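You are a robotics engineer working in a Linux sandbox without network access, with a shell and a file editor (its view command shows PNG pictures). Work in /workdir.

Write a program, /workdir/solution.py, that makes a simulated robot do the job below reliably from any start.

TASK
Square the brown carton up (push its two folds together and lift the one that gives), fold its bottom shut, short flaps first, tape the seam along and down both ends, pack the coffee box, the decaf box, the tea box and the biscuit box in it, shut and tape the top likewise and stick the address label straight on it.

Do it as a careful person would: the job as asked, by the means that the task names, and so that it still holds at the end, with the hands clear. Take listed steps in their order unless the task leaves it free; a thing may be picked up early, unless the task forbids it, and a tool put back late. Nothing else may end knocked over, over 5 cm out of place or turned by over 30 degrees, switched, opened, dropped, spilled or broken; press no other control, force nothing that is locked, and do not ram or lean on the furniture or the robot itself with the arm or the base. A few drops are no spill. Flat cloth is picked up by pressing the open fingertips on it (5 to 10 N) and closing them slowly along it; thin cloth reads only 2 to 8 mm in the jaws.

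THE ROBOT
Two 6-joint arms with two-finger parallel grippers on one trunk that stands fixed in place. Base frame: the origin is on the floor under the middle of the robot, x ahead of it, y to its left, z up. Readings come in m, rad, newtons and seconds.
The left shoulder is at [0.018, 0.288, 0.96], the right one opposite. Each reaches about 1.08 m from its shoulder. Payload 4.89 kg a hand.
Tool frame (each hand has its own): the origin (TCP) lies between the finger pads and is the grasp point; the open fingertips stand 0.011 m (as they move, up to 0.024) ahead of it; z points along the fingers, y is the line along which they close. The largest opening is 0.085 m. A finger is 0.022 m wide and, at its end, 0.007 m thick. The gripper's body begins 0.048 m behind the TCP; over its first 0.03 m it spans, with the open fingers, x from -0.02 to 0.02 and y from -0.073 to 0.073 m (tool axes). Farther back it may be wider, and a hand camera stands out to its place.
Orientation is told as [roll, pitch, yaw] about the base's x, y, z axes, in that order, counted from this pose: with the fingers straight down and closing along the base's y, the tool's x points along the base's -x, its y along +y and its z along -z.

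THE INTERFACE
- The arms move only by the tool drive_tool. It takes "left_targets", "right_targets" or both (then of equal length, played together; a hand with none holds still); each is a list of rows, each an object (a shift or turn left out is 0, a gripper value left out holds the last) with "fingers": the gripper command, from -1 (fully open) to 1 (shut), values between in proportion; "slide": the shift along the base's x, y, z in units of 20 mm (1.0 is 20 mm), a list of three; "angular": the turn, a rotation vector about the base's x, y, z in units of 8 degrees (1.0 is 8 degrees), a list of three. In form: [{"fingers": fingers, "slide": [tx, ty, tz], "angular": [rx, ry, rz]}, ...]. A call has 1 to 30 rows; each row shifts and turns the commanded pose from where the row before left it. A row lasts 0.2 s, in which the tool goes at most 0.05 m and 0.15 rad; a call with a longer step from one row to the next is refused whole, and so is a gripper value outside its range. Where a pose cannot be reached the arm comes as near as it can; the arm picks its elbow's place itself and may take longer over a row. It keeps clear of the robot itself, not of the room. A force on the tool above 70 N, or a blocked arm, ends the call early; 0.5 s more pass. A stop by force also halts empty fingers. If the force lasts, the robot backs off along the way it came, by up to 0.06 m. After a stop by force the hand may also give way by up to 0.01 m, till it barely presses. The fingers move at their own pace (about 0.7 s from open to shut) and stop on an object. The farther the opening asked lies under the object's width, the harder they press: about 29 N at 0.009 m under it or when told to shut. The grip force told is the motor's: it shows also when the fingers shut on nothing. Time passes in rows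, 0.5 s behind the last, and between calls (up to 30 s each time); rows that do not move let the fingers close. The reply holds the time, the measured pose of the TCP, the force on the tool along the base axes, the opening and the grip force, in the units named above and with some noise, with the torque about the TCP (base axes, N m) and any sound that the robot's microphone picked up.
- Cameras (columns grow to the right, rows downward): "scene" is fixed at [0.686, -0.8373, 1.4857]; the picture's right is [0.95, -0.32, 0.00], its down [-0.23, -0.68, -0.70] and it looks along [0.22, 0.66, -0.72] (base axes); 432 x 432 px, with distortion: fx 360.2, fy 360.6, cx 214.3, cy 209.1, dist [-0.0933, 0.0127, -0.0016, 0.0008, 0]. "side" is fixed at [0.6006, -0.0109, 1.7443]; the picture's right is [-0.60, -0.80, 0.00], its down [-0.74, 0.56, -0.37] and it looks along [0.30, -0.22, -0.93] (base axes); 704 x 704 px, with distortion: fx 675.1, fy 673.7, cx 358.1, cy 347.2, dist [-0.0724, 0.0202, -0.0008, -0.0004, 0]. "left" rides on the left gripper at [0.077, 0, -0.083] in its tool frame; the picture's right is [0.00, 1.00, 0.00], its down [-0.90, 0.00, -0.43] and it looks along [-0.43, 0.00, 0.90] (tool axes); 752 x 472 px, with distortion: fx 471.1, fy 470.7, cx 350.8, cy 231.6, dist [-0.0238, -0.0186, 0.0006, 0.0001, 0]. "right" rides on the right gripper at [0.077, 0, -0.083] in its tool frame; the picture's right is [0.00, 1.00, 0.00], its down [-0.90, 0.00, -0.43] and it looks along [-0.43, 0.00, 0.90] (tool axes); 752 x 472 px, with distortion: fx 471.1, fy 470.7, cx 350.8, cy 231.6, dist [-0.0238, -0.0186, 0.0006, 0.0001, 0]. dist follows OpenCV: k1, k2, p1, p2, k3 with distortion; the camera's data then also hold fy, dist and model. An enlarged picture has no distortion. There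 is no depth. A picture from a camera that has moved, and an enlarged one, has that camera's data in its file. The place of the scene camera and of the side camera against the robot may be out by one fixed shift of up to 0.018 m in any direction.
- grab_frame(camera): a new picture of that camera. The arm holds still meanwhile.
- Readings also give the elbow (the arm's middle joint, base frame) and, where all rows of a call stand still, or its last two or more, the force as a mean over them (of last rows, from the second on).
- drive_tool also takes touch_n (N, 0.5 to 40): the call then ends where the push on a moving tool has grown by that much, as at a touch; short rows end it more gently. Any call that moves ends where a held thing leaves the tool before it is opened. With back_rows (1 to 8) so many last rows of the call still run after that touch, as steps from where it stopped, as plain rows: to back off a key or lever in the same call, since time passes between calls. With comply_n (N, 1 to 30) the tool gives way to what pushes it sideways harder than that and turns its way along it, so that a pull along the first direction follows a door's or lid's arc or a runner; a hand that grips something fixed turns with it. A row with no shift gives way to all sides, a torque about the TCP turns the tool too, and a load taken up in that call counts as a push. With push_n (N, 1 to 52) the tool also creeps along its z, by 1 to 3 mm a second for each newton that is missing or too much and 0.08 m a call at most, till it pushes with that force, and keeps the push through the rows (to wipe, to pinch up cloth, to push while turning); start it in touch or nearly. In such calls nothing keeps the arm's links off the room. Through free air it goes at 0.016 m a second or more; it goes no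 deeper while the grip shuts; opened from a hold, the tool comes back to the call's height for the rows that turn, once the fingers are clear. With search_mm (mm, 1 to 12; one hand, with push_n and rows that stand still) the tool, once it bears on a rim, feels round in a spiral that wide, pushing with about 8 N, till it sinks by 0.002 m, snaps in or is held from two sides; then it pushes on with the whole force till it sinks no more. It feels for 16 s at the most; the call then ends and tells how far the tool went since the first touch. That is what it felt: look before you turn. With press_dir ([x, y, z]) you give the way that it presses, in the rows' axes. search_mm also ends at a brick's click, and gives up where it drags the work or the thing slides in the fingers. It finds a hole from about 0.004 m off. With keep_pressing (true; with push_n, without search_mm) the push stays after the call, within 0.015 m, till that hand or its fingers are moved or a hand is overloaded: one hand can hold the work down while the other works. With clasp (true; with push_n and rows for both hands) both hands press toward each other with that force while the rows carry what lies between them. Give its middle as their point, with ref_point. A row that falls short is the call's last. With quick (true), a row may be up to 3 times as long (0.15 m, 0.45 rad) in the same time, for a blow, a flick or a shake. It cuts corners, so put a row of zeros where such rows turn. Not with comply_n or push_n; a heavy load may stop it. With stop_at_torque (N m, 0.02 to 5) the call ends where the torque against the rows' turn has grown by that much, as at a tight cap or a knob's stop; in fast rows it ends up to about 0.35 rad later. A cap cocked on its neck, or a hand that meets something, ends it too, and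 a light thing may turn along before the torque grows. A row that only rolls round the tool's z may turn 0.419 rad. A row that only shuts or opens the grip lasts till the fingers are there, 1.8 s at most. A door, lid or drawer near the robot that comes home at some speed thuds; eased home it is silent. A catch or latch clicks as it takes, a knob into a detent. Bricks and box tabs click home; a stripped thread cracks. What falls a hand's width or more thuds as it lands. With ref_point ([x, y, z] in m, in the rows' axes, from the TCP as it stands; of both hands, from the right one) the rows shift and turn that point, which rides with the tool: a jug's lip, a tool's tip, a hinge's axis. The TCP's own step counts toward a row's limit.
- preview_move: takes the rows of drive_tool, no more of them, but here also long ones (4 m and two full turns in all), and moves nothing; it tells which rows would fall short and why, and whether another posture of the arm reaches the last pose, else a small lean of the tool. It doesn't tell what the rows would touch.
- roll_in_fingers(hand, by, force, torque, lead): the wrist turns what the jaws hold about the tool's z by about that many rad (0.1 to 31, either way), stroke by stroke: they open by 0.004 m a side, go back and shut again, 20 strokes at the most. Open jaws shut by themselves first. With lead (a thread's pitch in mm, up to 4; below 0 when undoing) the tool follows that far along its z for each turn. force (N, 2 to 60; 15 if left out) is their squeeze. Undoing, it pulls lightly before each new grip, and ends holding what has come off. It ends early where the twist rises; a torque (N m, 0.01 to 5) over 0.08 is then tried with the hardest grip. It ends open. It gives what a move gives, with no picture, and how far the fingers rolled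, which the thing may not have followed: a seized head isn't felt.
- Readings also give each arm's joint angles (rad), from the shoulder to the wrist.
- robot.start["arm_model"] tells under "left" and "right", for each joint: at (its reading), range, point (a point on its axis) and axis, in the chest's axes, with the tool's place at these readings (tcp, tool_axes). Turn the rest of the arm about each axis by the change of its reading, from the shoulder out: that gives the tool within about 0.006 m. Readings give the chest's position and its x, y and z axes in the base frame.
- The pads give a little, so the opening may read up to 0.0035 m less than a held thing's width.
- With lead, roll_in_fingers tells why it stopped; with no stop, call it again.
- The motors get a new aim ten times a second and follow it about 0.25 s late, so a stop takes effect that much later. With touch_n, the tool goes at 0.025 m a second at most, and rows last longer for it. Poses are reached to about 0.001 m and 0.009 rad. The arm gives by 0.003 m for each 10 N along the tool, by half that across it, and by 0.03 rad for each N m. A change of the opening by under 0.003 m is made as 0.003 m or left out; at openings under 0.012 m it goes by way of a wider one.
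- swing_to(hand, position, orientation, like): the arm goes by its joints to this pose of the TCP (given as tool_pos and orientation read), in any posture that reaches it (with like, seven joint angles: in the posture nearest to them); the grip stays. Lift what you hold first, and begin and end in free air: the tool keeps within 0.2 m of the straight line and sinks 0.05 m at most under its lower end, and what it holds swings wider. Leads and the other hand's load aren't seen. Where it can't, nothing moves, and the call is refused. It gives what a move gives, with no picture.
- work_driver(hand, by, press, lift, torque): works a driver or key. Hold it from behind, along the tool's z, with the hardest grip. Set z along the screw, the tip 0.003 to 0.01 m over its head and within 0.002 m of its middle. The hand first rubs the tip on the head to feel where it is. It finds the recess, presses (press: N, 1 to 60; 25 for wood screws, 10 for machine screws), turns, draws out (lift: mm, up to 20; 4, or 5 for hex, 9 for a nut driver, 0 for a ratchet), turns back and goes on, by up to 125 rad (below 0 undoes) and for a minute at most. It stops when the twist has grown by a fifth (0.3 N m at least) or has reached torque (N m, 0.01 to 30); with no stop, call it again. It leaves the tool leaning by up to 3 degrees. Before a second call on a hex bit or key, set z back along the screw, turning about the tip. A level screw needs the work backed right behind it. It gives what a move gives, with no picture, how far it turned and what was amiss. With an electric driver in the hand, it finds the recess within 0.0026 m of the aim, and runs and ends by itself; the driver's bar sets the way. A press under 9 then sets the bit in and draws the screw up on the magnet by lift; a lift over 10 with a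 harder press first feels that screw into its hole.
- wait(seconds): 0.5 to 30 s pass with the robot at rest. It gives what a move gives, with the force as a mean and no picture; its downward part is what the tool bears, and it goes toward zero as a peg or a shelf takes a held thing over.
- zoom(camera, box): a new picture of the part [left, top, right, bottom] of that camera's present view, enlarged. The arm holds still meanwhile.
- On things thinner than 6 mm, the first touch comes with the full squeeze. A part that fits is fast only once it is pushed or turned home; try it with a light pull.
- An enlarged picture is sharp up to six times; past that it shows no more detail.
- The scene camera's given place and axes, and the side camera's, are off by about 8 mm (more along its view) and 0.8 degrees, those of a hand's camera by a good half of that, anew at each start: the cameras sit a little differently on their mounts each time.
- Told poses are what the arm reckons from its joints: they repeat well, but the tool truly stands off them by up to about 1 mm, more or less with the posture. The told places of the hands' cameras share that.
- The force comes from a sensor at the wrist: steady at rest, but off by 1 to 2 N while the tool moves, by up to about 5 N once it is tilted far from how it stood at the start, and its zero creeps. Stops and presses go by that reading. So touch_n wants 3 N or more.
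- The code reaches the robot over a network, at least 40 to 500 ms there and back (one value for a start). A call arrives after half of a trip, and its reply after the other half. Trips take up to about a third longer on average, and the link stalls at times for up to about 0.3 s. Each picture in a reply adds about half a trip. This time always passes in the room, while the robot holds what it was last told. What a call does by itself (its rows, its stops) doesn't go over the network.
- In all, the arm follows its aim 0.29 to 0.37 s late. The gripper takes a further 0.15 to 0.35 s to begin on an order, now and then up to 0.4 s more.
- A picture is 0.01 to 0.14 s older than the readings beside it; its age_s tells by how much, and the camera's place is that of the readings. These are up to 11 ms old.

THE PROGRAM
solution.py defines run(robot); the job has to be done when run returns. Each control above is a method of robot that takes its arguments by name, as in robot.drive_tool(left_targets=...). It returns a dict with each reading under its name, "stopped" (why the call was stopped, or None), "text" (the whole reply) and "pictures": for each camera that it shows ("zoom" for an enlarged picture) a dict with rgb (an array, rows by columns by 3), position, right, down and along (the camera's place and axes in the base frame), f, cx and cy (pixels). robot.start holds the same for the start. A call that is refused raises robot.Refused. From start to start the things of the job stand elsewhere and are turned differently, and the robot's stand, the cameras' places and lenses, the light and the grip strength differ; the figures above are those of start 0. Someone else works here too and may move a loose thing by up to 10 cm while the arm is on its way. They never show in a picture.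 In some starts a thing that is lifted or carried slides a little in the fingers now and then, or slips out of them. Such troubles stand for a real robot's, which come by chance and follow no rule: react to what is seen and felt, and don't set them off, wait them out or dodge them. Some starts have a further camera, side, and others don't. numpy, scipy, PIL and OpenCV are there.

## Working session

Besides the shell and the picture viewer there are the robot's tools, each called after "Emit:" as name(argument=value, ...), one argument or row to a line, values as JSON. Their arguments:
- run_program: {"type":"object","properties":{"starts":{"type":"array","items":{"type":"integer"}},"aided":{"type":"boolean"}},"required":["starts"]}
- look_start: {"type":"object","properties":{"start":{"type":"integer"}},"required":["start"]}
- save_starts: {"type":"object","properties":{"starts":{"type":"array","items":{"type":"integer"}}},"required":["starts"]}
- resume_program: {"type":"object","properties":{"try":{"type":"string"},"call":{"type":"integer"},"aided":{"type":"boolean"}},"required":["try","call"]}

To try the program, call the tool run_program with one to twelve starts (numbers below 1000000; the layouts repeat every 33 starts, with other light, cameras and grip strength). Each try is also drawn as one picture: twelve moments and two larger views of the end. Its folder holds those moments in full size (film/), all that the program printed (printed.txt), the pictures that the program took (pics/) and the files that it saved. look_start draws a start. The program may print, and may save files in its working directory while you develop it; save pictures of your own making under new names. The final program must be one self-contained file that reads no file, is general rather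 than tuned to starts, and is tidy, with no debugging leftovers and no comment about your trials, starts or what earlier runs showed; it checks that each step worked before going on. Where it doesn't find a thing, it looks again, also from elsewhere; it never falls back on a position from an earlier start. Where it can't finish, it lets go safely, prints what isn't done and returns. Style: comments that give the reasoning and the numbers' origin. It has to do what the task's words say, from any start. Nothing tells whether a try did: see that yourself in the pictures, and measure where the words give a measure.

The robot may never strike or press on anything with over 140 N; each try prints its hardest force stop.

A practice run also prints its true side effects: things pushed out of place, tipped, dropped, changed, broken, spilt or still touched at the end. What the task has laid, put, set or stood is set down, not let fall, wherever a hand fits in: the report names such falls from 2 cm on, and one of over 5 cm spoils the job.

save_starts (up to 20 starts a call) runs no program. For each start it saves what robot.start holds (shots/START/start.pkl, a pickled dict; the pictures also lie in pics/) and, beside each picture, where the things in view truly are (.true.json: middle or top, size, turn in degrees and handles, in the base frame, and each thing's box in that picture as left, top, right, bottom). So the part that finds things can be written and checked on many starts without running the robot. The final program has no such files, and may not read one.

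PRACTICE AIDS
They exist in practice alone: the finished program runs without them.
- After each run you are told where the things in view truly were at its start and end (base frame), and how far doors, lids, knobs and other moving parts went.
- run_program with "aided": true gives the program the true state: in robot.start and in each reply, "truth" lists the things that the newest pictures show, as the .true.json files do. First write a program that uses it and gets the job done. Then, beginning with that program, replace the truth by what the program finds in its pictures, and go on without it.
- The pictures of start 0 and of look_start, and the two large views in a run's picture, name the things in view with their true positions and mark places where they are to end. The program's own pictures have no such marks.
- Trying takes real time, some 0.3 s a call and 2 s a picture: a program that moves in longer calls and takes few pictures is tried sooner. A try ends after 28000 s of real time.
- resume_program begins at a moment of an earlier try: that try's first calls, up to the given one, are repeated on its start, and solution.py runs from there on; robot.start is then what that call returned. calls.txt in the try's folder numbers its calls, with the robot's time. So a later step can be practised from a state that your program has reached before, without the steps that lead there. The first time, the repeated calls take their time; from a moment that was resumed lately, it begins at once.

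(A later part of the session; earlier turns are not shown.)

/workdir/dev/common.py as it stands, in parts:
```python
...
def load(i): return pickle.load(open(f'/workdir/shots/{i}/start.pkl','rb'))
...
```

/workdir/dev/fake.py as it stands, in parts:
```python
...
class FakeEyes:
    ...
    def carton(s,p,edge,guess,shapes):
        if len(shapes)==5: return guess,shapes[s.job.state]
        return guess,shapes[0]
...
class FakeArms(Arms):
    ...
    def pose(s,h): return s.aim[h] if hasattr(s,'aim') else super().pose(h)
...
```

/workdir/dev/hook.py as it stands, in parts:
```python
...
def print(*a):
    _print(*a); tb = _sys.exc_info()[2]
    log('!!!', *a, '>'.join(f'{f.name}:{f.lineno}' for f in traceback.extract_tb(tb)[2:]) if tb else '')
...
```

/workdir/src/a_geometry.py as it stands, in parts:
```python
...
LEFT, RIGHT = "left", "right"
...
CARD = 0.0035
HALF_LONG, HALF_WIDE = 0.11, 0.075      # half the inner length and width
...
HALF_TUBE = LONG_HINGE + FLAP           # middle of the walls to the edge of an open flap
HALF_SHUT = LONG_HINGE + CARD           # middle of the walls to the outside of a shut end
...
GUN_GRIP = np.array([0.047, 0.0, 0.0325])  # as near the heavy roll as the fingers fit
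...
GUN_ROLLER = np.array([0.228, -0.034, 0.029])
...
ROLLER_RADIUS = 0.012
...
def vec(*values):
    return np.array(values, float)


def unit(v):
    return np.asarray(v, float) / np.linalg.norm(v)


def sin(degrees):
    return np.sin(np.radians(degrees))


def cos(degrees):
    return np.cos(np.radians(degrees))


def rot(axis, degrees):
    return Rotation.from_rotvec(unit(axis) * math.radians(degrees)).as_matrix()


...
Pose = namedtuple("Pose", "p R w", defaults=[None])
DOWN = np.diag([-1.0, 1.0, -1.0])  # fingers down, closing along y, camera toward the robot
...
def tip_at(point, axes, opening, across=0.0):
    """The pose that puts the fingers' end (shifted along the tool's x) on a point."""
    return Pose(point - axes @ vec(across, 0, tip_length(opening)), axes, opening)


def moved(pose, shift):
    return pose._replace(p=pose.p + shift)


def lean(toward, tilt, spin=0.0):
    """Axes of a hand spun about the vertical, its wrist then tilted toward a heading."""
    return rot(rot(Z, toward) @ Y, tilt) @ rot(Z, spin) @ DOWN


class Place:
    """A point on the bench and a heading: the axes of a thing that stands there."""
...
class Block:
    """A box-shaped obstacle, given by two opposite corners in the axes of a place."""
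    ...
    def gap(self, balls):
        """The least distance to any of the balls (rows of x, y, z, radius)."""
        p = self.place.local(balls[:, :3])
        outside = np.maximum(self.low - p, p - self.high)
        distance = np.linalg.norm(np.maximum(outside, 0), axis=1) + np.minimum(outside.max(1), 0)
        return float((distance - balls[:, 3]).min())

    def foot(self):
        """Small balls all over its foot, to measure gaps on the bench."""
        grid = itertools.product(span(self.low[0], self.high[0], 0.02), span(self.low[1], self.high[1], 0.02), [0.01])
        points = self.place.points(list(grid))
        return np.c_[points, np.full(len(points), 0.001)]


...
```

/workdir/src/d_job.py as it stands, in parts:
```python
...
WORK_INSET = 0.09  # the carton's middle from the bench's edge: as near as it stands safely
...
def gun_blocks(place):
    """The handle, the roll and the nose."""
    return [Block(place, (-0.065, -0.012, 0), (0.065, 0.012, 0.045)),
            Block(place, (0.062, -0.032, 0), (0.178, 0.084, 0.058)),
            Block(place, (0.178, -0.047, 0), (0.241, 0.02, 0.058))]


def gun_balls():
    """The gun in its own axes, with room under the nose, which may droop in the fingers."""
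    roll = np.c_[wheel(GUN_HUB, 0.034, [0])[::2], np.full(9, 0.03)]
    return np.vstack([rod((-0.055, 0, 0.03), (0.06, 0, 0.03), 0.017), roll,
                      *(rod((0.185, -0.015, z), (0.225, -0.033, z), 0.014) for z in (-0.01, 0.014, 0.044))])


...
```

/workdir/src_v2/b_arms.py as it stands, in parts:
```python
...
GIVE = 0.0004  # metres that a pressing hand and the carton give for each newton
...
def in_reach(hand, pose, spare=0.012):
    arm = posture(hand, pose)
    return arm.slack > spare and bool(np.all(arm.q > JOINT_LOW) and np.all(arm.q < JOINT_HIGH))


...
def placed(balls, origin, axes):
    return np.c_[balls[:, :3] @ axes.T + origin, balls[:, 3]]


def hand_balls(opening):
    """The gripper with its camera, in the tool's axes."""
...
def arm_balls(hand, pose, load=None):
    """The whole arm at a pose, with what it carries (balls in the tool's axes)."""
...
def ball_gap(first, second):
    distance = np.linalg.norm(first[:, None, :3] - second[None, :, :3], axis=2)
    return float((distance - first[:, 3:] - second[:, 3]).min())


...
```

```bash
cd /workdir; cat > dev/s_hold.py <<'E'
import sys,glob,pickle; sys.path.insert(0,'/workdir/dev')
exec(''.join(open(f).read() for f in sorted(glob.glob('/workdir/src/[a-d]_*.py'))))
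LAY=pickle.load(open('/workdir/dev/lay2.pkl','rb'))
print(sorted((round(l['edge'],3),i) for i,l in LAY.items()))
def spot_for(i,yaw):
    L=LAY[i]; gun=Place((*L['gun'][:2],0.74),L['gun'][2])
    for y in np.arange(-0.2,0.1,0.01):
        spot=Place((L['edge']+WORK_INSET,y,0.74),yaw)
        far=spot.pose(Pose(vec(0,-0.04,0.13),rot(Z,-90)@DOWN)); fold=Block(spot,(-0.14,-0.31,0),(0.14,0,0.1)).foot()
        if in_reach(LEFT,far,0.016) and min(b.gap(fold) for b in gun_blocks(gun))>0.01: return spot
def rightpath(carton,top,droop):
    grasp=Pose(GUN_GRIP,rot(Y,-droop)@DOWN,0.0); end=HALF_LONG+CARD
    def roller(y,z,facing,trail,force=0.0,off=0.0):
        normal=vec(0,sin(facing),cos(facing)); nose,side=vec(0,-sin(trail),-cos(trail)),vec(0,-cos(trail),sin(trail))
        gun=np.c_[nose,side,np.cross(nose,side)]; lever=gun@(GUN_ROLLER-grasp.p)
        across=normal-unit(lever)*(normal@unit(lever)); centre=vec(0,y,top+z)+normal*(ROLLER_RADIUS+off)
        return carton.pose(Pose(centre-lever-force*(GIVE*normal+0.0009*across),gun@grasp.R,0.0))
    steep=next((t for t in (70,68) if in_reach(RIGHT,roller(end,-0.055,90,t,6),0)),66)
    return [roller(0.02,0,0,28,8),roller(0.1,0,0,28,8),roller(HALF_LONG,0,0,34,6),roller(HALF_LONG,0,25,46,3),roller(HALF_LONG,0,55,58,off=0.003),roller(end,-0.004,80,66,off=0.006),roller(end,-0.014,90,steep,off=0.006),roller(end,-0.055,90,steep,6),roller(end,-0.055,90,66,off=0.015),roller(end,-0.05,90,30,off=0.045),roller(end,0.06,90,22,off=0.06)]
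if __name__=='__main__':
  for i in (29,0,1,4):
    c=spot_for(i,17); print(i,c.origin)
    for top in (HALF_TUBE+HALF_SHUT,2*HALF_SHUT):
      for droop in (0,15):
        holds=[c.pose(tip_at(vec(0.066,0.07,top+0.007),lean(t,60,-158),0.0)) for t in (45,50,55)]
        k=next((k for k,p in enumerate(holds) if in_reach(LEFT,moved(p,Z*0.04),0.006)),2); hold=moved(holds[k],-Z*0.009)
        A=arm_balls(LEFT,hold); out=[]
        for p in rightpath(c,top,droop):
            B=arm_balls(RIGHT,p); d=np.linalg.norm(A[:,None,:3]-B[None,:,:3],axis=2)-A[:,3:]-B[:,3]; a,b=np.unravel_index(d.argmin(),d.shape)
            out.append(f'{d.min()*1000:.0f}({a},{b})')
        print('  ',round(top,2),droop,k,' '.join(out),len(A),len(hand_balls(0.)))
E
python3 dev/s_hold.py
```

```text
[(np.float64(0.48), 1), (np.float64(0.485), 3), (np.float64(0.49), 26), (0.505, 24), (np.float64(0.525), 27), (0.525, 30), (np.float64(0.53), 5), (0.53, 16), (0.53, 18), (np.float64(0.535), 10), (np.float64(0.545), 31), (0.56, 22), (np.float64(0.575), 2), (np.float64(0.58), 7), (0.58, 11), (np.float64(0.58), 14), (np.float64(0.58), 23), (np.float64(0.58), 25), (np.float64(0.585), 9), (np.float64(0.585), 20), (np.float64(0.595), 8), (np.float64(0.595), 12), (np.float64(0.595), 15), (np.float64(0.595), 28), (np.float64(0.6), 4), (np.float64(0.63), 6), (np.float64(0.635), 13), (0.635, 17), (np.float64(0.635), 19), (np.float64(0.635), 32), (np.float64(0.64), 0), (np.float64(0.64), 21), (np.float64(0.685), 29)]
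29 [ 0.775 -0.06   0.74 ]
   0.18 0 1 122(53,79) 106(35,79) 86(35,79) 68(35,79) 54(15,39) 52(15,39) 65(15,39) 102(15,39) 88(15,39) 79(35,79) 68(15,38) 80 40
   0.18 15 1 121(53,79) 104(15,39) 69(15,39) 22(15,39) -10(15,39) -5(15,39) 15(15,39) 55(15,39) 40(15,39) 30(15,39) 52(15,37) 80 40
   0.11 0 0 124(53,79) 110(35,79) 94(35,79) 69(15,50) 52(15,39) 53(15,39) 68(15,39) 106(15,39) 93(15,39) 78(15,39) 60(15,39) 80 40
   0.11 15 0 123(53,79) 92(15,39) 58(15,39) 13(15,39) -12(15,39) -1(15,39) 22(15,39) 62(15,39) 47(9,39) 23(15,39) 43(15,37) 80 40
0 [ 0.73 -0.12  0.74]
   0.18 0 0 124(53,79) 112(53,79) 97(35,79) 82(35,79) 67(15,50) 73(15,50) 91(15,50) 118(67,66) 110(15,50) 92(35,79) 84(35,79) 80 40
   0.18 15 0 123(53,79) 110(53,79) 93(15,39) 49(15,39) 19(15,39) 22(15,39) 40(15,39) 74(8,39) 59(8,39) 58(15,39) 76(15,38) 80 40
   0.11 0 0 124(53,79) 112(53,79) 97(35,79) 82(35,79) 80(35,66) 94(35,66) 110(35,66) 118(67,66) 128(67,66) 92(35,79) 84(35,79) 80 40
   0.11 15 0 123(53,79) 110(53,79) 96(15,39) 62(15,39) 49(15,39) 61(8,39) 76(8,39) 113(8,39) 97(8,39) 77(15,39) 66(15,39) 80 40
1 [ 0.57 -0.15  0.74]
   0.18 0 0 124(53,79) 112(53,79) 101(35,79) 83(35,79) 77(35,66) 87(35,66) 101(35,66) 118(67,66) 122(35,66) 89(35,79) 90(35,79) 80 40
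   0.18 15 0 123(53,79) 110(53,79) 103(35,79) 85(35,79) 79(35,66) 76(6,39) 80(5,39) 108(4,39) 94(5,39) 92(35,79) 90(35,79) 80 40
   0.11 0 0 124(53,79) 112(53,79) 101(35,79) 83(35,79) 77(35,66) 87(35,66) 101(35,66) 118(67,66) 122(35,66) 89(35,79) 90(35,79) 80 40
   0.11 15 0 123(53,79) 110(53,79) 103(35,79) 85(35,79) 79(35,66) 89(35,66) 103(35,66) 116(67,66) 119(4,39) 92(35,79) 90(35,79) 80 40
4 [ 0.69 -0.16  0.74]
   0.18 0 0 124(53,79) 112(53,79) 100(35,79) 82(35,79) 78(35,66) 89(35,66) 103(35,66) 118(67,66) 125(35,66) 90(35,79) 88(35,79) 80 40
   0.18 15 0 123(53,79) 110(53,79) 102(35,79) 80(15,39) 59(15,39) 64(15,39) 73(8,39) 107(8,39) 91(8,39) 93(35,79) 88(35,79) 80 40
   0.11 0 0 124(53,79) 112(53,79) 100(35,79) 82(35,79) 78(35,66) 89(35,66) 103(35,66) 118(67,66) 125(35,66) 90(35,79) 88(35,79) 80 40
   0.11 15 0 123(53,79) 110(53,79) 102(35,79) 85(35,79) 80(35,66) 90(35,66) 105(35,66) 116(67,66) 123(7,39) 93(35,79) 88(15,39) 80 40
```

```bash
cd /workdir; for r in runs/047_*; do echo $r $(grep gun_grasp $r/log.txt | sed 's/.*array(//; s/)//g; s/  */ /g' | cut -c1-32 | tr '\n' ';'); done; cat > dev/s_hold2.py <<'E'
exec(open('/workdir/dev/s_hold.py').read().split("if __name__")[0])
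load=placed(gun_balls()-(*GUN_GRIP,0),0,DOWN.T)
for i in (29,0,6,4,1):
  for yaw in (17,22):
    c=spot_for(i,yaw); print(i,yaw,c.origin)
    for top in (HALF_TUBE+HALF_SHUT,2*HALF_SHUT):
      for droop in (15,):
        B=np.vstack([arm_balls(RIGHT,p) for p in rightpath(c,top,droop)])
        res=[]
        for y,t,tilt,spin in itertools.product((0.03,0.05,0.07,0.09),range(40,85,5),(50,60,68),(-158,-140,-175)):
            p=c.pose(tip_at(vec(0.066,y,top+0.007),lean(t,tilt,spin),0.0))
            if in_reach(LEFT,moved(p,Z*0.04),0.006) and in_reach(LEFT,p,0.006): res.append((round(ball_gap(arm_balls(LEFT,moved(p,-Z*0.009)),B)*1000),y,t,tilt,spin))
        res.sort(reverse=True); print('  ',round(top,2),droop,res[:3],[r for r in res if r[1]==0.07 and r[3:]==(60,-158)][:2])
E
python3 dev/s_hold2.py | tail -n +2
```

```text
runs/047_start33 [ 2.25 , -0.375, -0.125], 0.7739;[ 0.625, -0.375, 0.5 ], 0.776798;
runs/047_start35 [1.375, 1.5 , 0. ], 0.7087144851;[1.5 , 1.625, 0. ], 0.7220522165;
runs/047_start39 [1.75, 1.5 , 0.75], 0.7405838966;[-1.125, 1.125, 4.5 ], 0.7530552;
runs/047_start44 [2. , 0.375, 0.125], 0.751323819;[1.375, 0.75 , 0. ], 0.747437000;
runs/047_start45 [ 1.625, -0.125, 0.75 ], 0.79843;[ 1.875, -0.125, 1.375], 0.78676;
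runs/047_start51 [2.375, 2. , 1. ], 0.73024314641;[2.375, 2.5 , 1. ], 0.7396568059;
runs/047_start61 [ 3. , -1.25, 0.5 ], 0.788426458;[ 1.75 , -0.375, 0.625], 0.78415;
runs/047_start62 [ 3.375, -1.625, 15.375], 0.7570;[ 3.5 , -0.625, 14. ], 0.7717221;[ 4.5 , -1.75, 13. ], 0.74849885;[ 3. , -1.25 , 13.375], 0.774751;[ 2.625, -1.125, 14. ], 0.777326;[ 4.375, -1.625, 13. ], 0.755961;[ 3.875, -1.5 , 13.5 ], 0.760591;
29 17 [ 0.775 -0.06   0.74 ]
   0.18 15 [(46, 0.09, 60, 60, -140), (46, 0.09, 60, 60, -158), (46, 0.09, 60, 60, -175)] [(33, 0.07, 60, 60, -158), (18, 0.07, 65, 60, -158)]
   0.11 15 [(55, 0.09, 55, 60, -140), (55, 0.09, 55, 60, -158), (53, 0.09, 60, 68, -140)] [(47, 0.07, 55, 60, -158), (33, 0.07, 60, 60, -158)]
29 22 [ 0.775 -0.06   0.74 ]
   0.18 15 [(66, 0.09, 55, 68, -140), (66, 0.09, 55, 68, -158), (59, 0.09, 55, 60, -140)] [(47, 0.07, 55, 60, -158), (41, 0.07, 50, 60, -158)]
   0.11 15 [(73, 0.09, 50, 68, -140), (73, 0.09, 50, 68, -158), (72, 0.09, 50, 60, -140)] [(64, 0.07, 50, 60, -158), (48, 0.07, 45, 60, -158)]
0 17 [ 0.73 -0.12  0.74]
   0.18 15 [(66, 0.09, 55, 68, -140), (66, 0.09, 55, 68, -158), (59, 0.09, 55, 60, -140)] [(47, 0.07, 55, 60, -158), (41, 0.07, 50, 60, -158)]
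   0.11 15 [(74, 0.09, 50, 68, -140), (74, 0.09, 50, 68, -158), (72, 0.09, 50, 60, -140)] [(64, 0.07, 50, 60, -158), (49, 0.07, 45, 60, -158)]
0 22 [ 0.73 -0.12  0.74]
   0.18 15 [(83, 0.09, 50, 68, -140), (83, 0.09, 50, 68, -158), (83, 0.09, 50, 68, -175)] [(69, 0.07, 45, 60, -158), (62, 0.07, 50, 60, -158)]
   0.11 15 [(96, 0.09, 45, 68, -140), (96, 0.09, 45, 68, -158), (94, 0.09, 40, 60, -140)] [(79, 0.07, 45, 60, -158), (79, 0.07, 40, 60, -158)]
6 17 [ 0.72 -0.13  0.74]
   0.18 15 [(67, 0.09, 55, 68, -140), (67, 0.09, 55, 68, -158), (63, 0.09, 50, 60, -140)] [(50, 0.07, 50, 60, -158), (47, 0.07, 55, 60, -158)]
   0.11 15 [(83, 0.09, 50, 68, -140), (83, 0.09, 50, 68, -158), (74, 0.09, 45, 60, -140)] [(63, 0.07, 50, 60, -158), (59, 0.07, 45, 60, -158)]
6 22 [ 0.72 -0.13  0.74]
   0.18 15 [(86, 0.09, 45, 60, -140), (86, 0.09, 45, 60, -158), (86, 0.09, 45, 60, -175)] [(78, 0.07, 45, 60, -158), (63, 0.07, 50, 60, -158)]
   0.11 15 [(102, 0.09, 45, 68, -158), (99, 0.09, 45, 68, -140), (99, 0.09, 40, 60, -140)] [(85, 0.07, 40, 60, -158), (79, 0.07, 45, 60, -158)]
4 17 [ 0.69 -0.16  0.74]
   0.18 15 [(83, 0.09, 50, 68, -140), (83, 0.09, 50, 68, -158), (72, 0.09, 50, 60, -140)] [(62, 0.07, 50, 60, -158), (59, 0.07, 45, 60, -158)]
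   0.11 15 [(91, 0.09, 45, 68, -140), (91, 0.09, 45, 68, -158), (86, 0.09, 45, 60, -140)] [(80, 0.07, 45, 60, -158), (68, 0.07, 40, 60, -158)]
4 22 [ 0.69 -0.16  0.74]
   0.18 15 [(100, 0.09, 45, 68, -158), (100, 0.09, 45, 68, -175), (99, 0.09, 45, 68, -140)] [(80, 0.07, 40, 60, -158), (78, 0.07, 45, 60, -158)]
   0.11 15 [(100, 0.09, 45, 68, -158), (100, 0.09, 45, 68, -175), (100, 0.09, 40, 60, -140)] [(95, 0.07, 40, 60, -158), (78, 0.07, 45, 60, -158)]
1 17 [ 0.57 -0.15  0.74]
   0.18 15 [(81, 0.09, 50, 68, -140), (81, 0.09, 50, 68, -158), (81, 0.09, 50, 68, -175)] [(76, 0.07, 45, 60, -158), (68, 0.07, 40, 60, -158)]
   0.11 15 [(91, 0.09, 45, 68, -140), (91, 0.09, 45, 68, -158), (91, 0.09, 40, 60, -140)] [(80, 0.07, 40, 60, -158), (79, 0.07, 45, 60, -158)]
1 22 [ 0.57 -0.16  0.74]
   0.18 15 [(105, 0.09, 40, 68, -140), (105, 0.09, 40, 68, -158), (105, 0.09, 40, 68, -175)] [(94, 0.07, 40, 60, -158), (78, 0.07, 45, 60, -158)]
   0.11 15 [(106, 0.09, 40, 68, -140), (106, 0.09, 40, 68, -158), (106, 0.09, 40, 68, -175)] [(94, 0.07, 40, 60, -158), (78, 0.07, 45, 60, -158)]
```

```bash
cd /workdir; NOISE=0.002 TILT=0 python3 dev/fake.py 29 0 12 18 | cut -c1-250; for r in runs/047_*; do echo $r $(grep -E "^   carton.*(inverted|upright|lying)" $r/log.txt | sed 's/.*-> (\([^)]*\)).*/\1/' | awk '{printf "%s ", $3}'); done;  sed -n '/take_gun>grip/,+2p' runs/047_start62/log.txt | cut -c1-150 | head -12; sed -n '/take_gun>grip/,+2p' runs/047_start51/log.txt | cut -c1-150
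```

```text
29 e=0.69 y0=-0.07 mc,mt,mb,md,g-30,s lv=0.51 n=340 20s arms@see_carton:1037=34 arms@lay_tape:1626=8 | ok
0 e=0.64 y0=-0.12 mc,mt,mb,g0,s lv=0.51 n=323 15s  | ok
12 e=0.60 y0=-0.07 mc,g0 lv=0.51 n=292 11s arm-obst@bring_flat:1283=-5 | ok
18 e=0.53 y0=-0.15 mc,mt,g0,mb lv=0.51 n=314 12s arm-obst@bring_flat:1283=-43 | ok
runs/047_start33 17.2 17.8 20.2 20.8 20.8 17.0 17.2 17.9 18.0 17.5 18.8 18.8 18.2 18.0
runs/047_start35 18.5 18.5 19.8 19.6 20.2 17.0 16.0 17.4 17.4 17.4 19.0 18.4 18.5
runs/047_start39 20.0 19.8 20.8 21.0 21.2 16.5 16.0 17.4 17.4 17.4 17.6 16.6 17.1
runs/047_start44 17.2 17.5 19.5 18.9 19.1 17.2 17.0 17.8 17.5 18.0 18.8 17.5 17.9 17.9
runs/047_start45 16.9 16.9 19.4 19.4 19.4 17.0 16.9 18.0 17.5 17.8 19.5 18.4 19.4
runs/047_start51 17.8 17.8 20.0 19.2 19.5 17.4 17.6 17.8 17.8 17.8 17.9 17.0 17.6
runs/047_start61 17.0 17.0 19.2 18.9 19.1 17.8 17.2 17.8 17.5 17.5 18.4 17.9 18.4
runs/047_start62 17.5 17.5 18.0 29.2 18.0 32.5 17.2 32.8 17.8 33.2 17.5 31.8 17.8 34.1 17.0
[143] t422 take_gun>grip:332 R[931 -686 773]e[0 -1 0]F[-1 0 2]w22.0
[144] t428 seal>take_gun:1547 R[940 -636 985]e[1 -0 -0]F[-4 -5 -1]w22.0T[21 50 44]
[145] t433 lay_tape>travel:923 R[819 -224 1054]e[1 -0 -0]F[-5 -6 0]w22.0T[-7 74 69]
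[215] t609 take_gun>grip:332 R[929 -687 772]e[-0 0 -0]F[-1 -0 2]w22.0
[216] t615 seal>take_gun:1547 R[937 -637 985]e[0 -0 0]F[-4 -4 -1]w22.0T[24 42 38]
[217] t621 lay_tape>travel:923 R[819 -230 1055]e[0 1 0]F[-5 -6 -1]w22.0T[-1 64 65]
[283] t791 take_gun>grip:332 R[930 -687 773]e[0 1 0]F[-0 -1 1]w22.0
[284] t797 seal>take_gun:1547 R[937 -636 985]e[-1 1 0]F[-4 -5 -1]w22.0T[25 49 43]
[285] t803 lay_tape>travel:923 R[816 -231 1054]e[-0 1 -0]F[-5 -6 -0]w22.0T[-5 73 69]
[351] t970 take_gun>grip:332 R[929 -688 773]e[-1 0 1]F[-2 -1 2]w22.0
[352] t976 seal>take_gun:1547 R[938 -637 985]e[0 0 1]F[-4 -5 -1]w22.0T[28 44 44]
[353] t982 lay_tape>travel:923 R[818 -232 1055]e[0 -0 1]F[-6 -6 -0]w22.0T[-3 74 66]
[130] t368 take_gun>grip:332 R[715 -531 773]e[0 0 0]F[-0 -0 0]w22.0
[131] t373 seal>take_gun:1547 R[703 -575 985]e[0 -0 0]F[-3 -0 -3]w22.0T[27 10 2]
[132] t378 lay_tape>travel:923 R[692 -300 1055]e[-0 -0 1]F[-4 -2 -4]w22.0T[17 5 -1]
[304] t848 take_gun>grip:332 R[716 -532 773]e[-0 -0 1]F[1 -1 1]w22.0
[305] t853 seal>take_gun:1547 R[704 -576 985]e[0 -0 0]F[-3 0 -5]w22.0T[26 -9 -8]
[306] t858 lay_tape>travel:923 R[677 -313 983]e[0 -0 0]F[-4 -1 -4]w22.0T[16 7 -2]
```

```bash
cd /workdir; grep -E "find (tea|gun|coffee|decaf|biscuit)|park_box>travel" runs/047_start62/log.txt | cut -c1-150 | head -24; python3 dev/mont.py 047_start62 4 400 film; ls runs/047_start62/film
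```

```text
   find gun (0.884 -0.702 17.9) ? 0.95 
   find coffee (0.860 0.052 -15.5) err -0,0,-0.5 0.91 
   find decaf (0.750 0.169 49.9) err 0,-1,-0.1 0.86 
   find tea (0.875 -0.062 -57.0) err 1,-1,1.0 0.77 
   find biscuit (0.764 -0.087 -58.0) err 1,-1,1.0 0.74 
   find coffee (0.860 0.052 -14.9) err -0,-0,0.1 0.93 [90 56 42]
[24] t67 park_box>travel:923 L[907 192 830]e[-1 0 1]F[-0 0 -1]w55.3T[-5 -7 -3]
   find tea (0.874 -0.063 -58.2) err 0,-2,-0.2 0.9 [75 52 40]
[35] t102 park_box>travel:923 R[896 -476 832]e[-1 -0 1]F[0 0 -0]w51.1T[-2 5 1]
[36] t105 park_box>travel:923 R[845 -630 829]e[-0 -0 0]F[0 0 -0]w51.1T[-1 6 -1]
   find biscuit (0.764 -0.087 -59.2) err 1,-1,-0.2 0.79 [85 48 38]
[47] t139 park_box>travel:923 R[744 -618 827]e[1 -0 0]F[0 0 -1]w46.8T[-7 4 -1]
   find decaf (0.750 0.171 49.5) err 0,1,-0.5 0.91 [90 56 42]
[57] t171 park_box>travel:923 R[889 -280 886]e[-0 -0 1]F[-0 1 -1]w55.3T[-11 -2 -1]
[58] t177 park_box>travel:923 R[743 -708 830]e[0 -0 0]F[-0 0 0]w55.3T[-3 -2 1]
   find gun (0.886 -0.700 18.0) err 2,0,0.0 0.94 
   find gun (0.885 -0.702 18.4) err 1,1,0.4 0.94 
   find gun (0.886 -0.703 18.9) err 3,-0,0.9 0.94 
   find gun (0.885 -0.703 18.5) err 2,-0,0.5 0.94 
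   find gun (0.886 -0.703 18.5) err 1,-0,0.5 0.94 
   find gun (0.886 -0.702 18.0) err 1,1,0.0 0.94 
   find gun (0.886 -0.703 18.5) err 2,-0,0.5 0.94 
/workdir/runs/047_start62 12
00_0s.png
01_46s.png
02_102s.png
03_157s.png
04_259s.png
05_371s.png
06_576s.png
07_797s.png
08_986s.png
09_1155s.png
10_1423s.png
11_1639s.png
```

View /workdir/runs/047_start62/film.png

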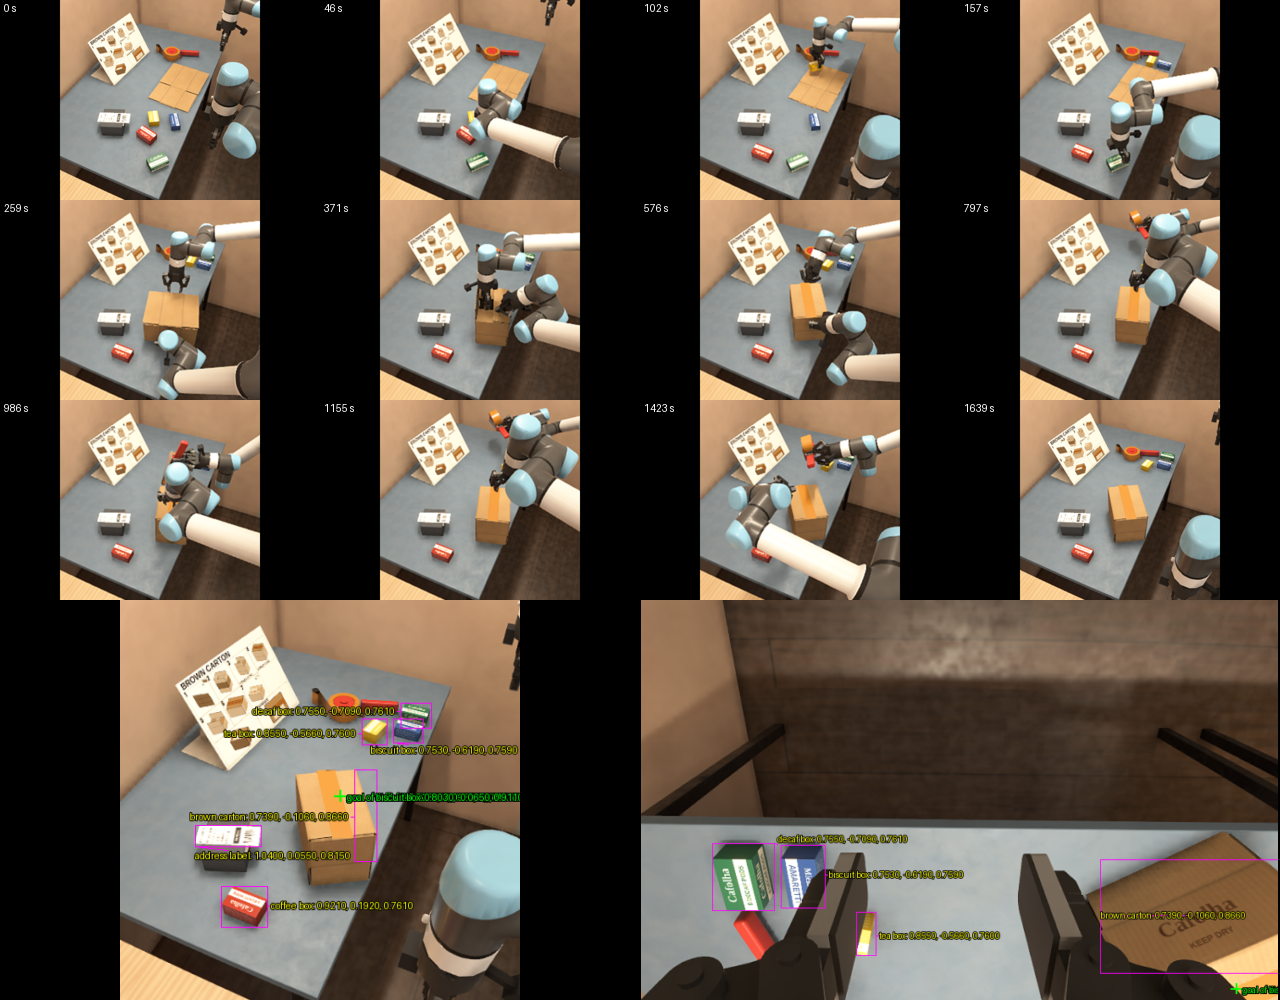

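```bash
cd /workdir; for r in 39 44; do echo "## $r"; grep -E "=== step|find (tea|gun|coffee|decaf|biscuit)|take_box>grip|drag_box" runs/047_start$r/log.txt | cut -c1-130; done; echo; cat runs/04[147]_*/log.txt | grep "take_box>grip" | sed 's/.*\]w//' | cut -c1-4 | sort | uniq -c | tr '\n' ' '
```

```text
## 39
=== step 0 find the things at call 0 cpu 0 real 0
   find gun (0.806 -0.610 32.0) ? 0.92 
   find coffee (0.710 0.071 28.8) err -0,-1,-0.2 0.94 
   find decaf (1.057 0.191 86.1) err 0,-0,0.1 0.71 
   find tea (0.732 0.270 -37.5) err 1,1,-4.5 0.76 
   find biscuit (0.823 0.151 -81.9) err 0,-1,-0.9 0.84 
=== step 1 square the carton at call 17 cpu 5 real 41
   find coffee (0.710 0.071 28.5) err -0,-1,-0.5 0.92 [90 56 42]
[23] t65 take_box>grip:332 R[699 65 780]e[-0 -0 0]F[-0 -0 0]w55.2
=== step 2 shut and tape the bottom at call 72 cpu 7 real 202
   find gun (0.806 -0.611 32.0) err 0,-1,1.0 0.96 
=== step 3 lay it on its side at call 154 cpu 9 real 523
=== step 4 stand it upright at call 168 cpu 10 real 570
=== step 5 pack the boxes at call 182 cpu 10 real 612
   find coffee (0.692 0.133 0.0) err -0,0,0.0 0.91 [90 56 42]
[191] t491 take_box>grip:332 L[680 132 781]e[0 -1 1]F[1 1 -0]w55.2
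[201] t525 drag_box>travel:923 L[992 97 1219]e[-1 0 -0]F[0 -1 -1]w0.0
[202] t530 drag_box>travel:923 L[1053 192 843]e[-0 0 -0]F[1 -0 -1]w0.0
[203] t534 drag_box>feel:337 L[1053 191 792]e[-0 -0 0]F[0 0 -2]w0.0
[204] t535 move_box>drag_box:1185 L[1053 191 831]e[0 -0 -1]F[1 -0 -1]w0.0
   find decaf (1.103 0.261 85.5) err 0,-0,0.5 0.79 [90 56 42]
   find decaf (1.097 0.261 85.0) err -6,0,0.0 0.74 [90 42 56]
   find decaf (1.006 0.047 76.8) err -97,-214,-8.2 0.45 [56 42 90]
   find decaf (1.074 0.257 70.0) err -29,-4,-15.0 0.49 [90 56 84]
   find decaf (1.070 0.259 69.5) err -33,-2,-15.5 0.47 [90 42 98]
   find decaf (1.056 0.262 -48.1) err -47,1,46.9 0.31 [56 42 132]
   find decaf (0.720 0.251 -78.0) err -383,-10,17.0 -1.0 [90 56 82]
   find decaf (0.716 0.292 -80.0) err -387,31,15.0 -1.0 [90 42 96]
   find decaf (0.716 0.252 -80.0) err -387,-9,15.0 -1.0 [56 42 130]
   find decaf (0.808 0.175 -85.0) err -295,-86,10.0 0.23 [90 56 80]
   find decaf (0.732 0.110 -102.0) err -371,-151,-7.0 -1.0 [90 42 94]
   find decaf (0.809 0.174 70.0) err -294,-87,-15.0 0.21 [56 42 128]
   find decaf (0.760 -0.008 -90.0) err -343,-269,5.0 -1.0 [90 56 49]
   find decaf (0.760 -0.052 -83.0) err -343,-313,12.0 -1.0 [90 42 63]
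   find decaf (0.762 -0.028 -80.0) err -341,-289,15.0 -1.0 [56 42 97]
   find decaf (0.754 -0.024 -80.0) err -349,-285,15.0 -1.0 [90 56 91]
   find decaf (0.758 -0.016 -80.0) err -345,-277,15.0 -1.0 [90 42 105]
   find decaf (0.760 -0.028 -80.0) err -343,-289,15.0 -1.0 [56 42 139]
[209] t551 drag_box>travel:923 L[1096 262 839]e[0 -0 -1]F[1 -1 -1]w0.0
[210] t554 drag_box>feel:337 L[1096 262 808]e[0 -0 19]F[1 -1 -0]w0.0 >> TOUCH
[211] t555 move_box>drag_box:1183 L[1096 262 808]e[-0 0 3]F[0 -1 3]w0.0
[212] t558 move_box>drag_box:1184 L[1027 272 808]e[0 -0 2]F[3 -2 4]w0.0
[213] t559 move_box>drag_box:1185 L[1026 273 844]e[-0 0 -1]F[1 -1 -1]w0.0
   find decaf (1.036 0.272 -91.2) err 1,-0,-0.2 0.79 [90 56 42]
   find decaf (1.035 0.272 -89.8) err 0,-0,1.2 0.71 [90 42 56]
   find decaf (1.026 0.272 52.9) err -9,0,-36.1 0.35 [56 42 90]
   find decaf (0.300 -1.000 20.0) err -735,-1272,-69.0 -1.0 [90 56 84]
   find decaf (0.300 -1.000 -35.0) err -735,-1272,56.0 -1.0 [90 42 98]
   find decaf (0.300 -1.000 -80.0) err -735,-1272,11.0 -1.0 [56 42 132]
   find decaf (0.744 0.244 -80.0) err -291,-28,11.0 -1.0 [90 56 82]
   find decaf (0.740 0.288 -80.0) err -295,16,11.0 -1.0 [90 42 96]
   find decaf (0.740 0.240 -80.0) err -295,-32,11.0 -1.0 [56 42 130]
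   find decaf (0.300 -1.000 80.0) err -735,-1272,-9.0 -1.0 [90 56 80]
   find decaf (0.300 -1.000 -85.0) err -735,-1272,6.0 -1.0 [90 42 94]
   find decaf (0.300 -1.000 -45.0) err -735,-1272,46.0 -1.0 [56 42 128]
   find decaf (0.772 -0.040 -15.0) err -263,-312,76.0 -1.0 [90 56 49]
   find decaf (0.776 -0.056 -5.0) err -259,-328,86.0 -1.0 [90 42 63]
   find decaf (0.776 -0.056 -25.0) err -259,-328,66.0 -1.0 [56 42 97]
   find decaf (0.772 -0.040 5.0) err -263,-312,-84.0 -1.0 [90 56 91]
   find decaf (0.768 -0.028 15.0) err -267,-300,-74.0 -1.0 [90 42 105]
   find decaf (0.768 -0.028 50.0) err -267,-300,-39.0 -1.0 [56 42 139]
[219] t576 drag_box>travel:923 L[1035 272 845]e[-0 0 0]F[1 0 -1]w0.0
[220] t579 drag_box>feel:337 L[1035 272 809]e[-0 0 15]F[1 0 1]w0.0 >> TOUCH
[221] t581 move_box>drag_box:1183 L[1035 272 809]e[0 0 3]F[-0 1 4]w0.0
[222] t583 move_box>drag_box:1184 L[967 283 809]e[1 0 3]F[2 -1 5]w0.0
[223] t584 move_box>drag_box:1185 L[966 283 845]e[-0 1 -0]F[0 -0 -1]w0.0
   find decaf (0.967 0.283 -91.8) err 0,-0,-0.8 0.79 [90 56 42]
   find decaf (0.969 0.283 -92.0) err 2,-0,-1.0 0.74 [90 42 56]
   find decaf (0.957 0.284 56.2) err -10,1,-32.8 0.36 [56 42 90]
   find decaf (0.300 -1.000 5.0) err -667,-1283,-84.0 -1.0 [90 56 84]
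   find decaf (0.300 -1.000 -90.0) err -667,-1283,1.0 -1.0 [90 42 98]
   find decaf (0.300 -1.000 -45.0) err -667,-1283,46.0 -1.0 [56 42 132]
   find decaf (0.685 0.285 -65.0) err -282,2,26.0 -1.0 [90 56 82]
   find decaf (0.690 0.278 -64.0) err -277,-5,27.0 -1.0 [90 42 96]
   find decaf (0.688 0.272 -80.0) err -279,-11,11.0 -1.0 [56 42 130]
   find decaf (0.300 -1.000 -30.0) err -667,-1283,61.0 -1.0 [90 56 80]
   find decaf (0.300 -1.000 0.0) err -667,-1283,-89.0 -1.0 [90 42 94]
   find decaf (0.300 -1.000 -75.0) err -667,-1283,16.0 -1.0 [56 42 128]
   find decaf (0.740 -0.018 -76.0) err -227,-301,15.0 -1.0 [90 56 49]
   find decaf (0.750 -0.014 -76.0) err -217,-297,15.0 -1.0 [90 42 63]
   find decaf (0.748 -0.012 -80.0) err -219,-295,11.0 -1.0 [56 42 97]
   find decaf (0.738 -0.012 -70.0) err -229,-295,21.0 -1.0 [90 56 91]
   find decaf (0.748 -0.016 -80.0) err -219,-299,11.0 -1.0 [90 42 105]
   find decaf (0.756 -0.048 -14.0) err -211,-331,77.0 -1.0 [56 42 139]
   find decaf (0.967 0.282 88.6) err -0,-1,-0.4 0.92 [90 56 42]
[233] t614 take_box>grip:332 L[967 298 780]e[-0 0 0]F[-0 0 -1]w55.2
   find decaf (0.931 0.283 -90.5) err -0,-0,-0.5 0.91 [90 56 42]
[244] t639 take_box>grip:332 L[931 270 781]e[0 -1 1]F[0 0 1]w55.2
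   find tea (0.731 0.269 -32.9) err -0,-0,0.1 0.92 [75 52 40]
[257] t675 take_box>grip:332 L[721 275 779]e[-0 -0 0]F[0 1 -0]w51.2
   find biscuit (0.823 0.152 -81.4) err -0,-0,-0.4 0.77 [85 48 38]
[270] t716 take_box>grip:332 L[821 164 777]e[-0 1 0]F[0 1 0]w46.8
=== step 6 shut and tape the top at call 276 cpu 28 real 887
   find gun (0.807 -0.609 32.4) err -0,-1,0.4 0.96 
=== step 7 stick the label on at call 363 cpu 30 real 1270
## 44
=== step 0 find the things at call 0 cpu 0 real 0
   find gun (0.697 -0.639 8.5) err 1,1,0.5 0.95 
   find coffee (0.658 -0.047 -92.1) err 0,1,-0.1 0.92 
   find decaf (0.727 0.201 34.4) err 1,1,0.4 0.88 
   find tea (0.663 0.058 21.1) err 0,2,0.1 0.81 
   find biscuit (0.759 -0.059 -61.1) err 0,2,-0.1 0.81 
=== step 1 square the carton at call 17 cpu 5 real 46
   find coffee (0.658 -0.047 87.8) err 0,1,-0.2 0.91 [90 56 42]
[22] t67 take_box>grip:332 L[659 -36 780]e[1 -0 0]F[1 -0 0]w54.9
   find biscuit (0.759 -0.060 -61.1) err 0,1,-0.1 0.73 [85 48 38]
[32] t98 take_box>grip:332 L[752 -50 777]e[-1 0 -0]F[-0 0 1]w46.4
=== step 2 shut and tape the bottom at call 81 cpu 8 real 248
   find gun (0.697 -0.640 8.0) err 0,0,0.0 0.98 
=== step 3 lay it on its side at call 162 cpu 11 real 588
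=== step 4 stand it upright at call 176 cpu 11 real 635
=== step 5 pack the boxes at call 190 cpu 12 real 682
   find coffee (0.775 0.108 0.0) err 0,0,0.0 0.89 [90 56 42]
[199] t565 take_box>grip:332 L[762 108 781]e[-1 0 1]F[-1 -0 1]w55.3
   find decaf (0.726 0.200 34.4) err -0,0,0.4 0.93 [90 56 42]
[215] t620 take_box>grip:332 R[715 194 780]e[-0 0 1]F[-0 -0 0]w55.3
   find tea (0.663 0.057 21.4) err 0,1,0.4 0.94 [75 52 40]
[227] t656 take_box>grip:332 R[652 52 778]e[0 -1 0]F[-0 -0 2]w51.2
   find biscuit (0.880 0.093 0.1) err 0,0,0.1 0.8 [85 48 38]
[239] t696 take_box>grip:332 L[868 93 778]e[-0 -0 1]F[-2 -0 1]w46.4
=== step 6 shut and tape the top at call 245 cpu 15 real 860
   find gun (0.696 -0.638 8.6) err 0,0,0.6 0.98 
=== step 7 stick the label on at call 327 cpu 17 real 1248

      1 46.3       5 46.4       1 46.5      11 46.8       5 46.9       1 48.5       1 50.8       4 51.1      11 51.2       1 51.3       1 51.5       3 51.7       1 54.8       1 54.9       8 55.1      19 55.2      16 55.3       1 55.5       1 55.6       1 68.4 
```

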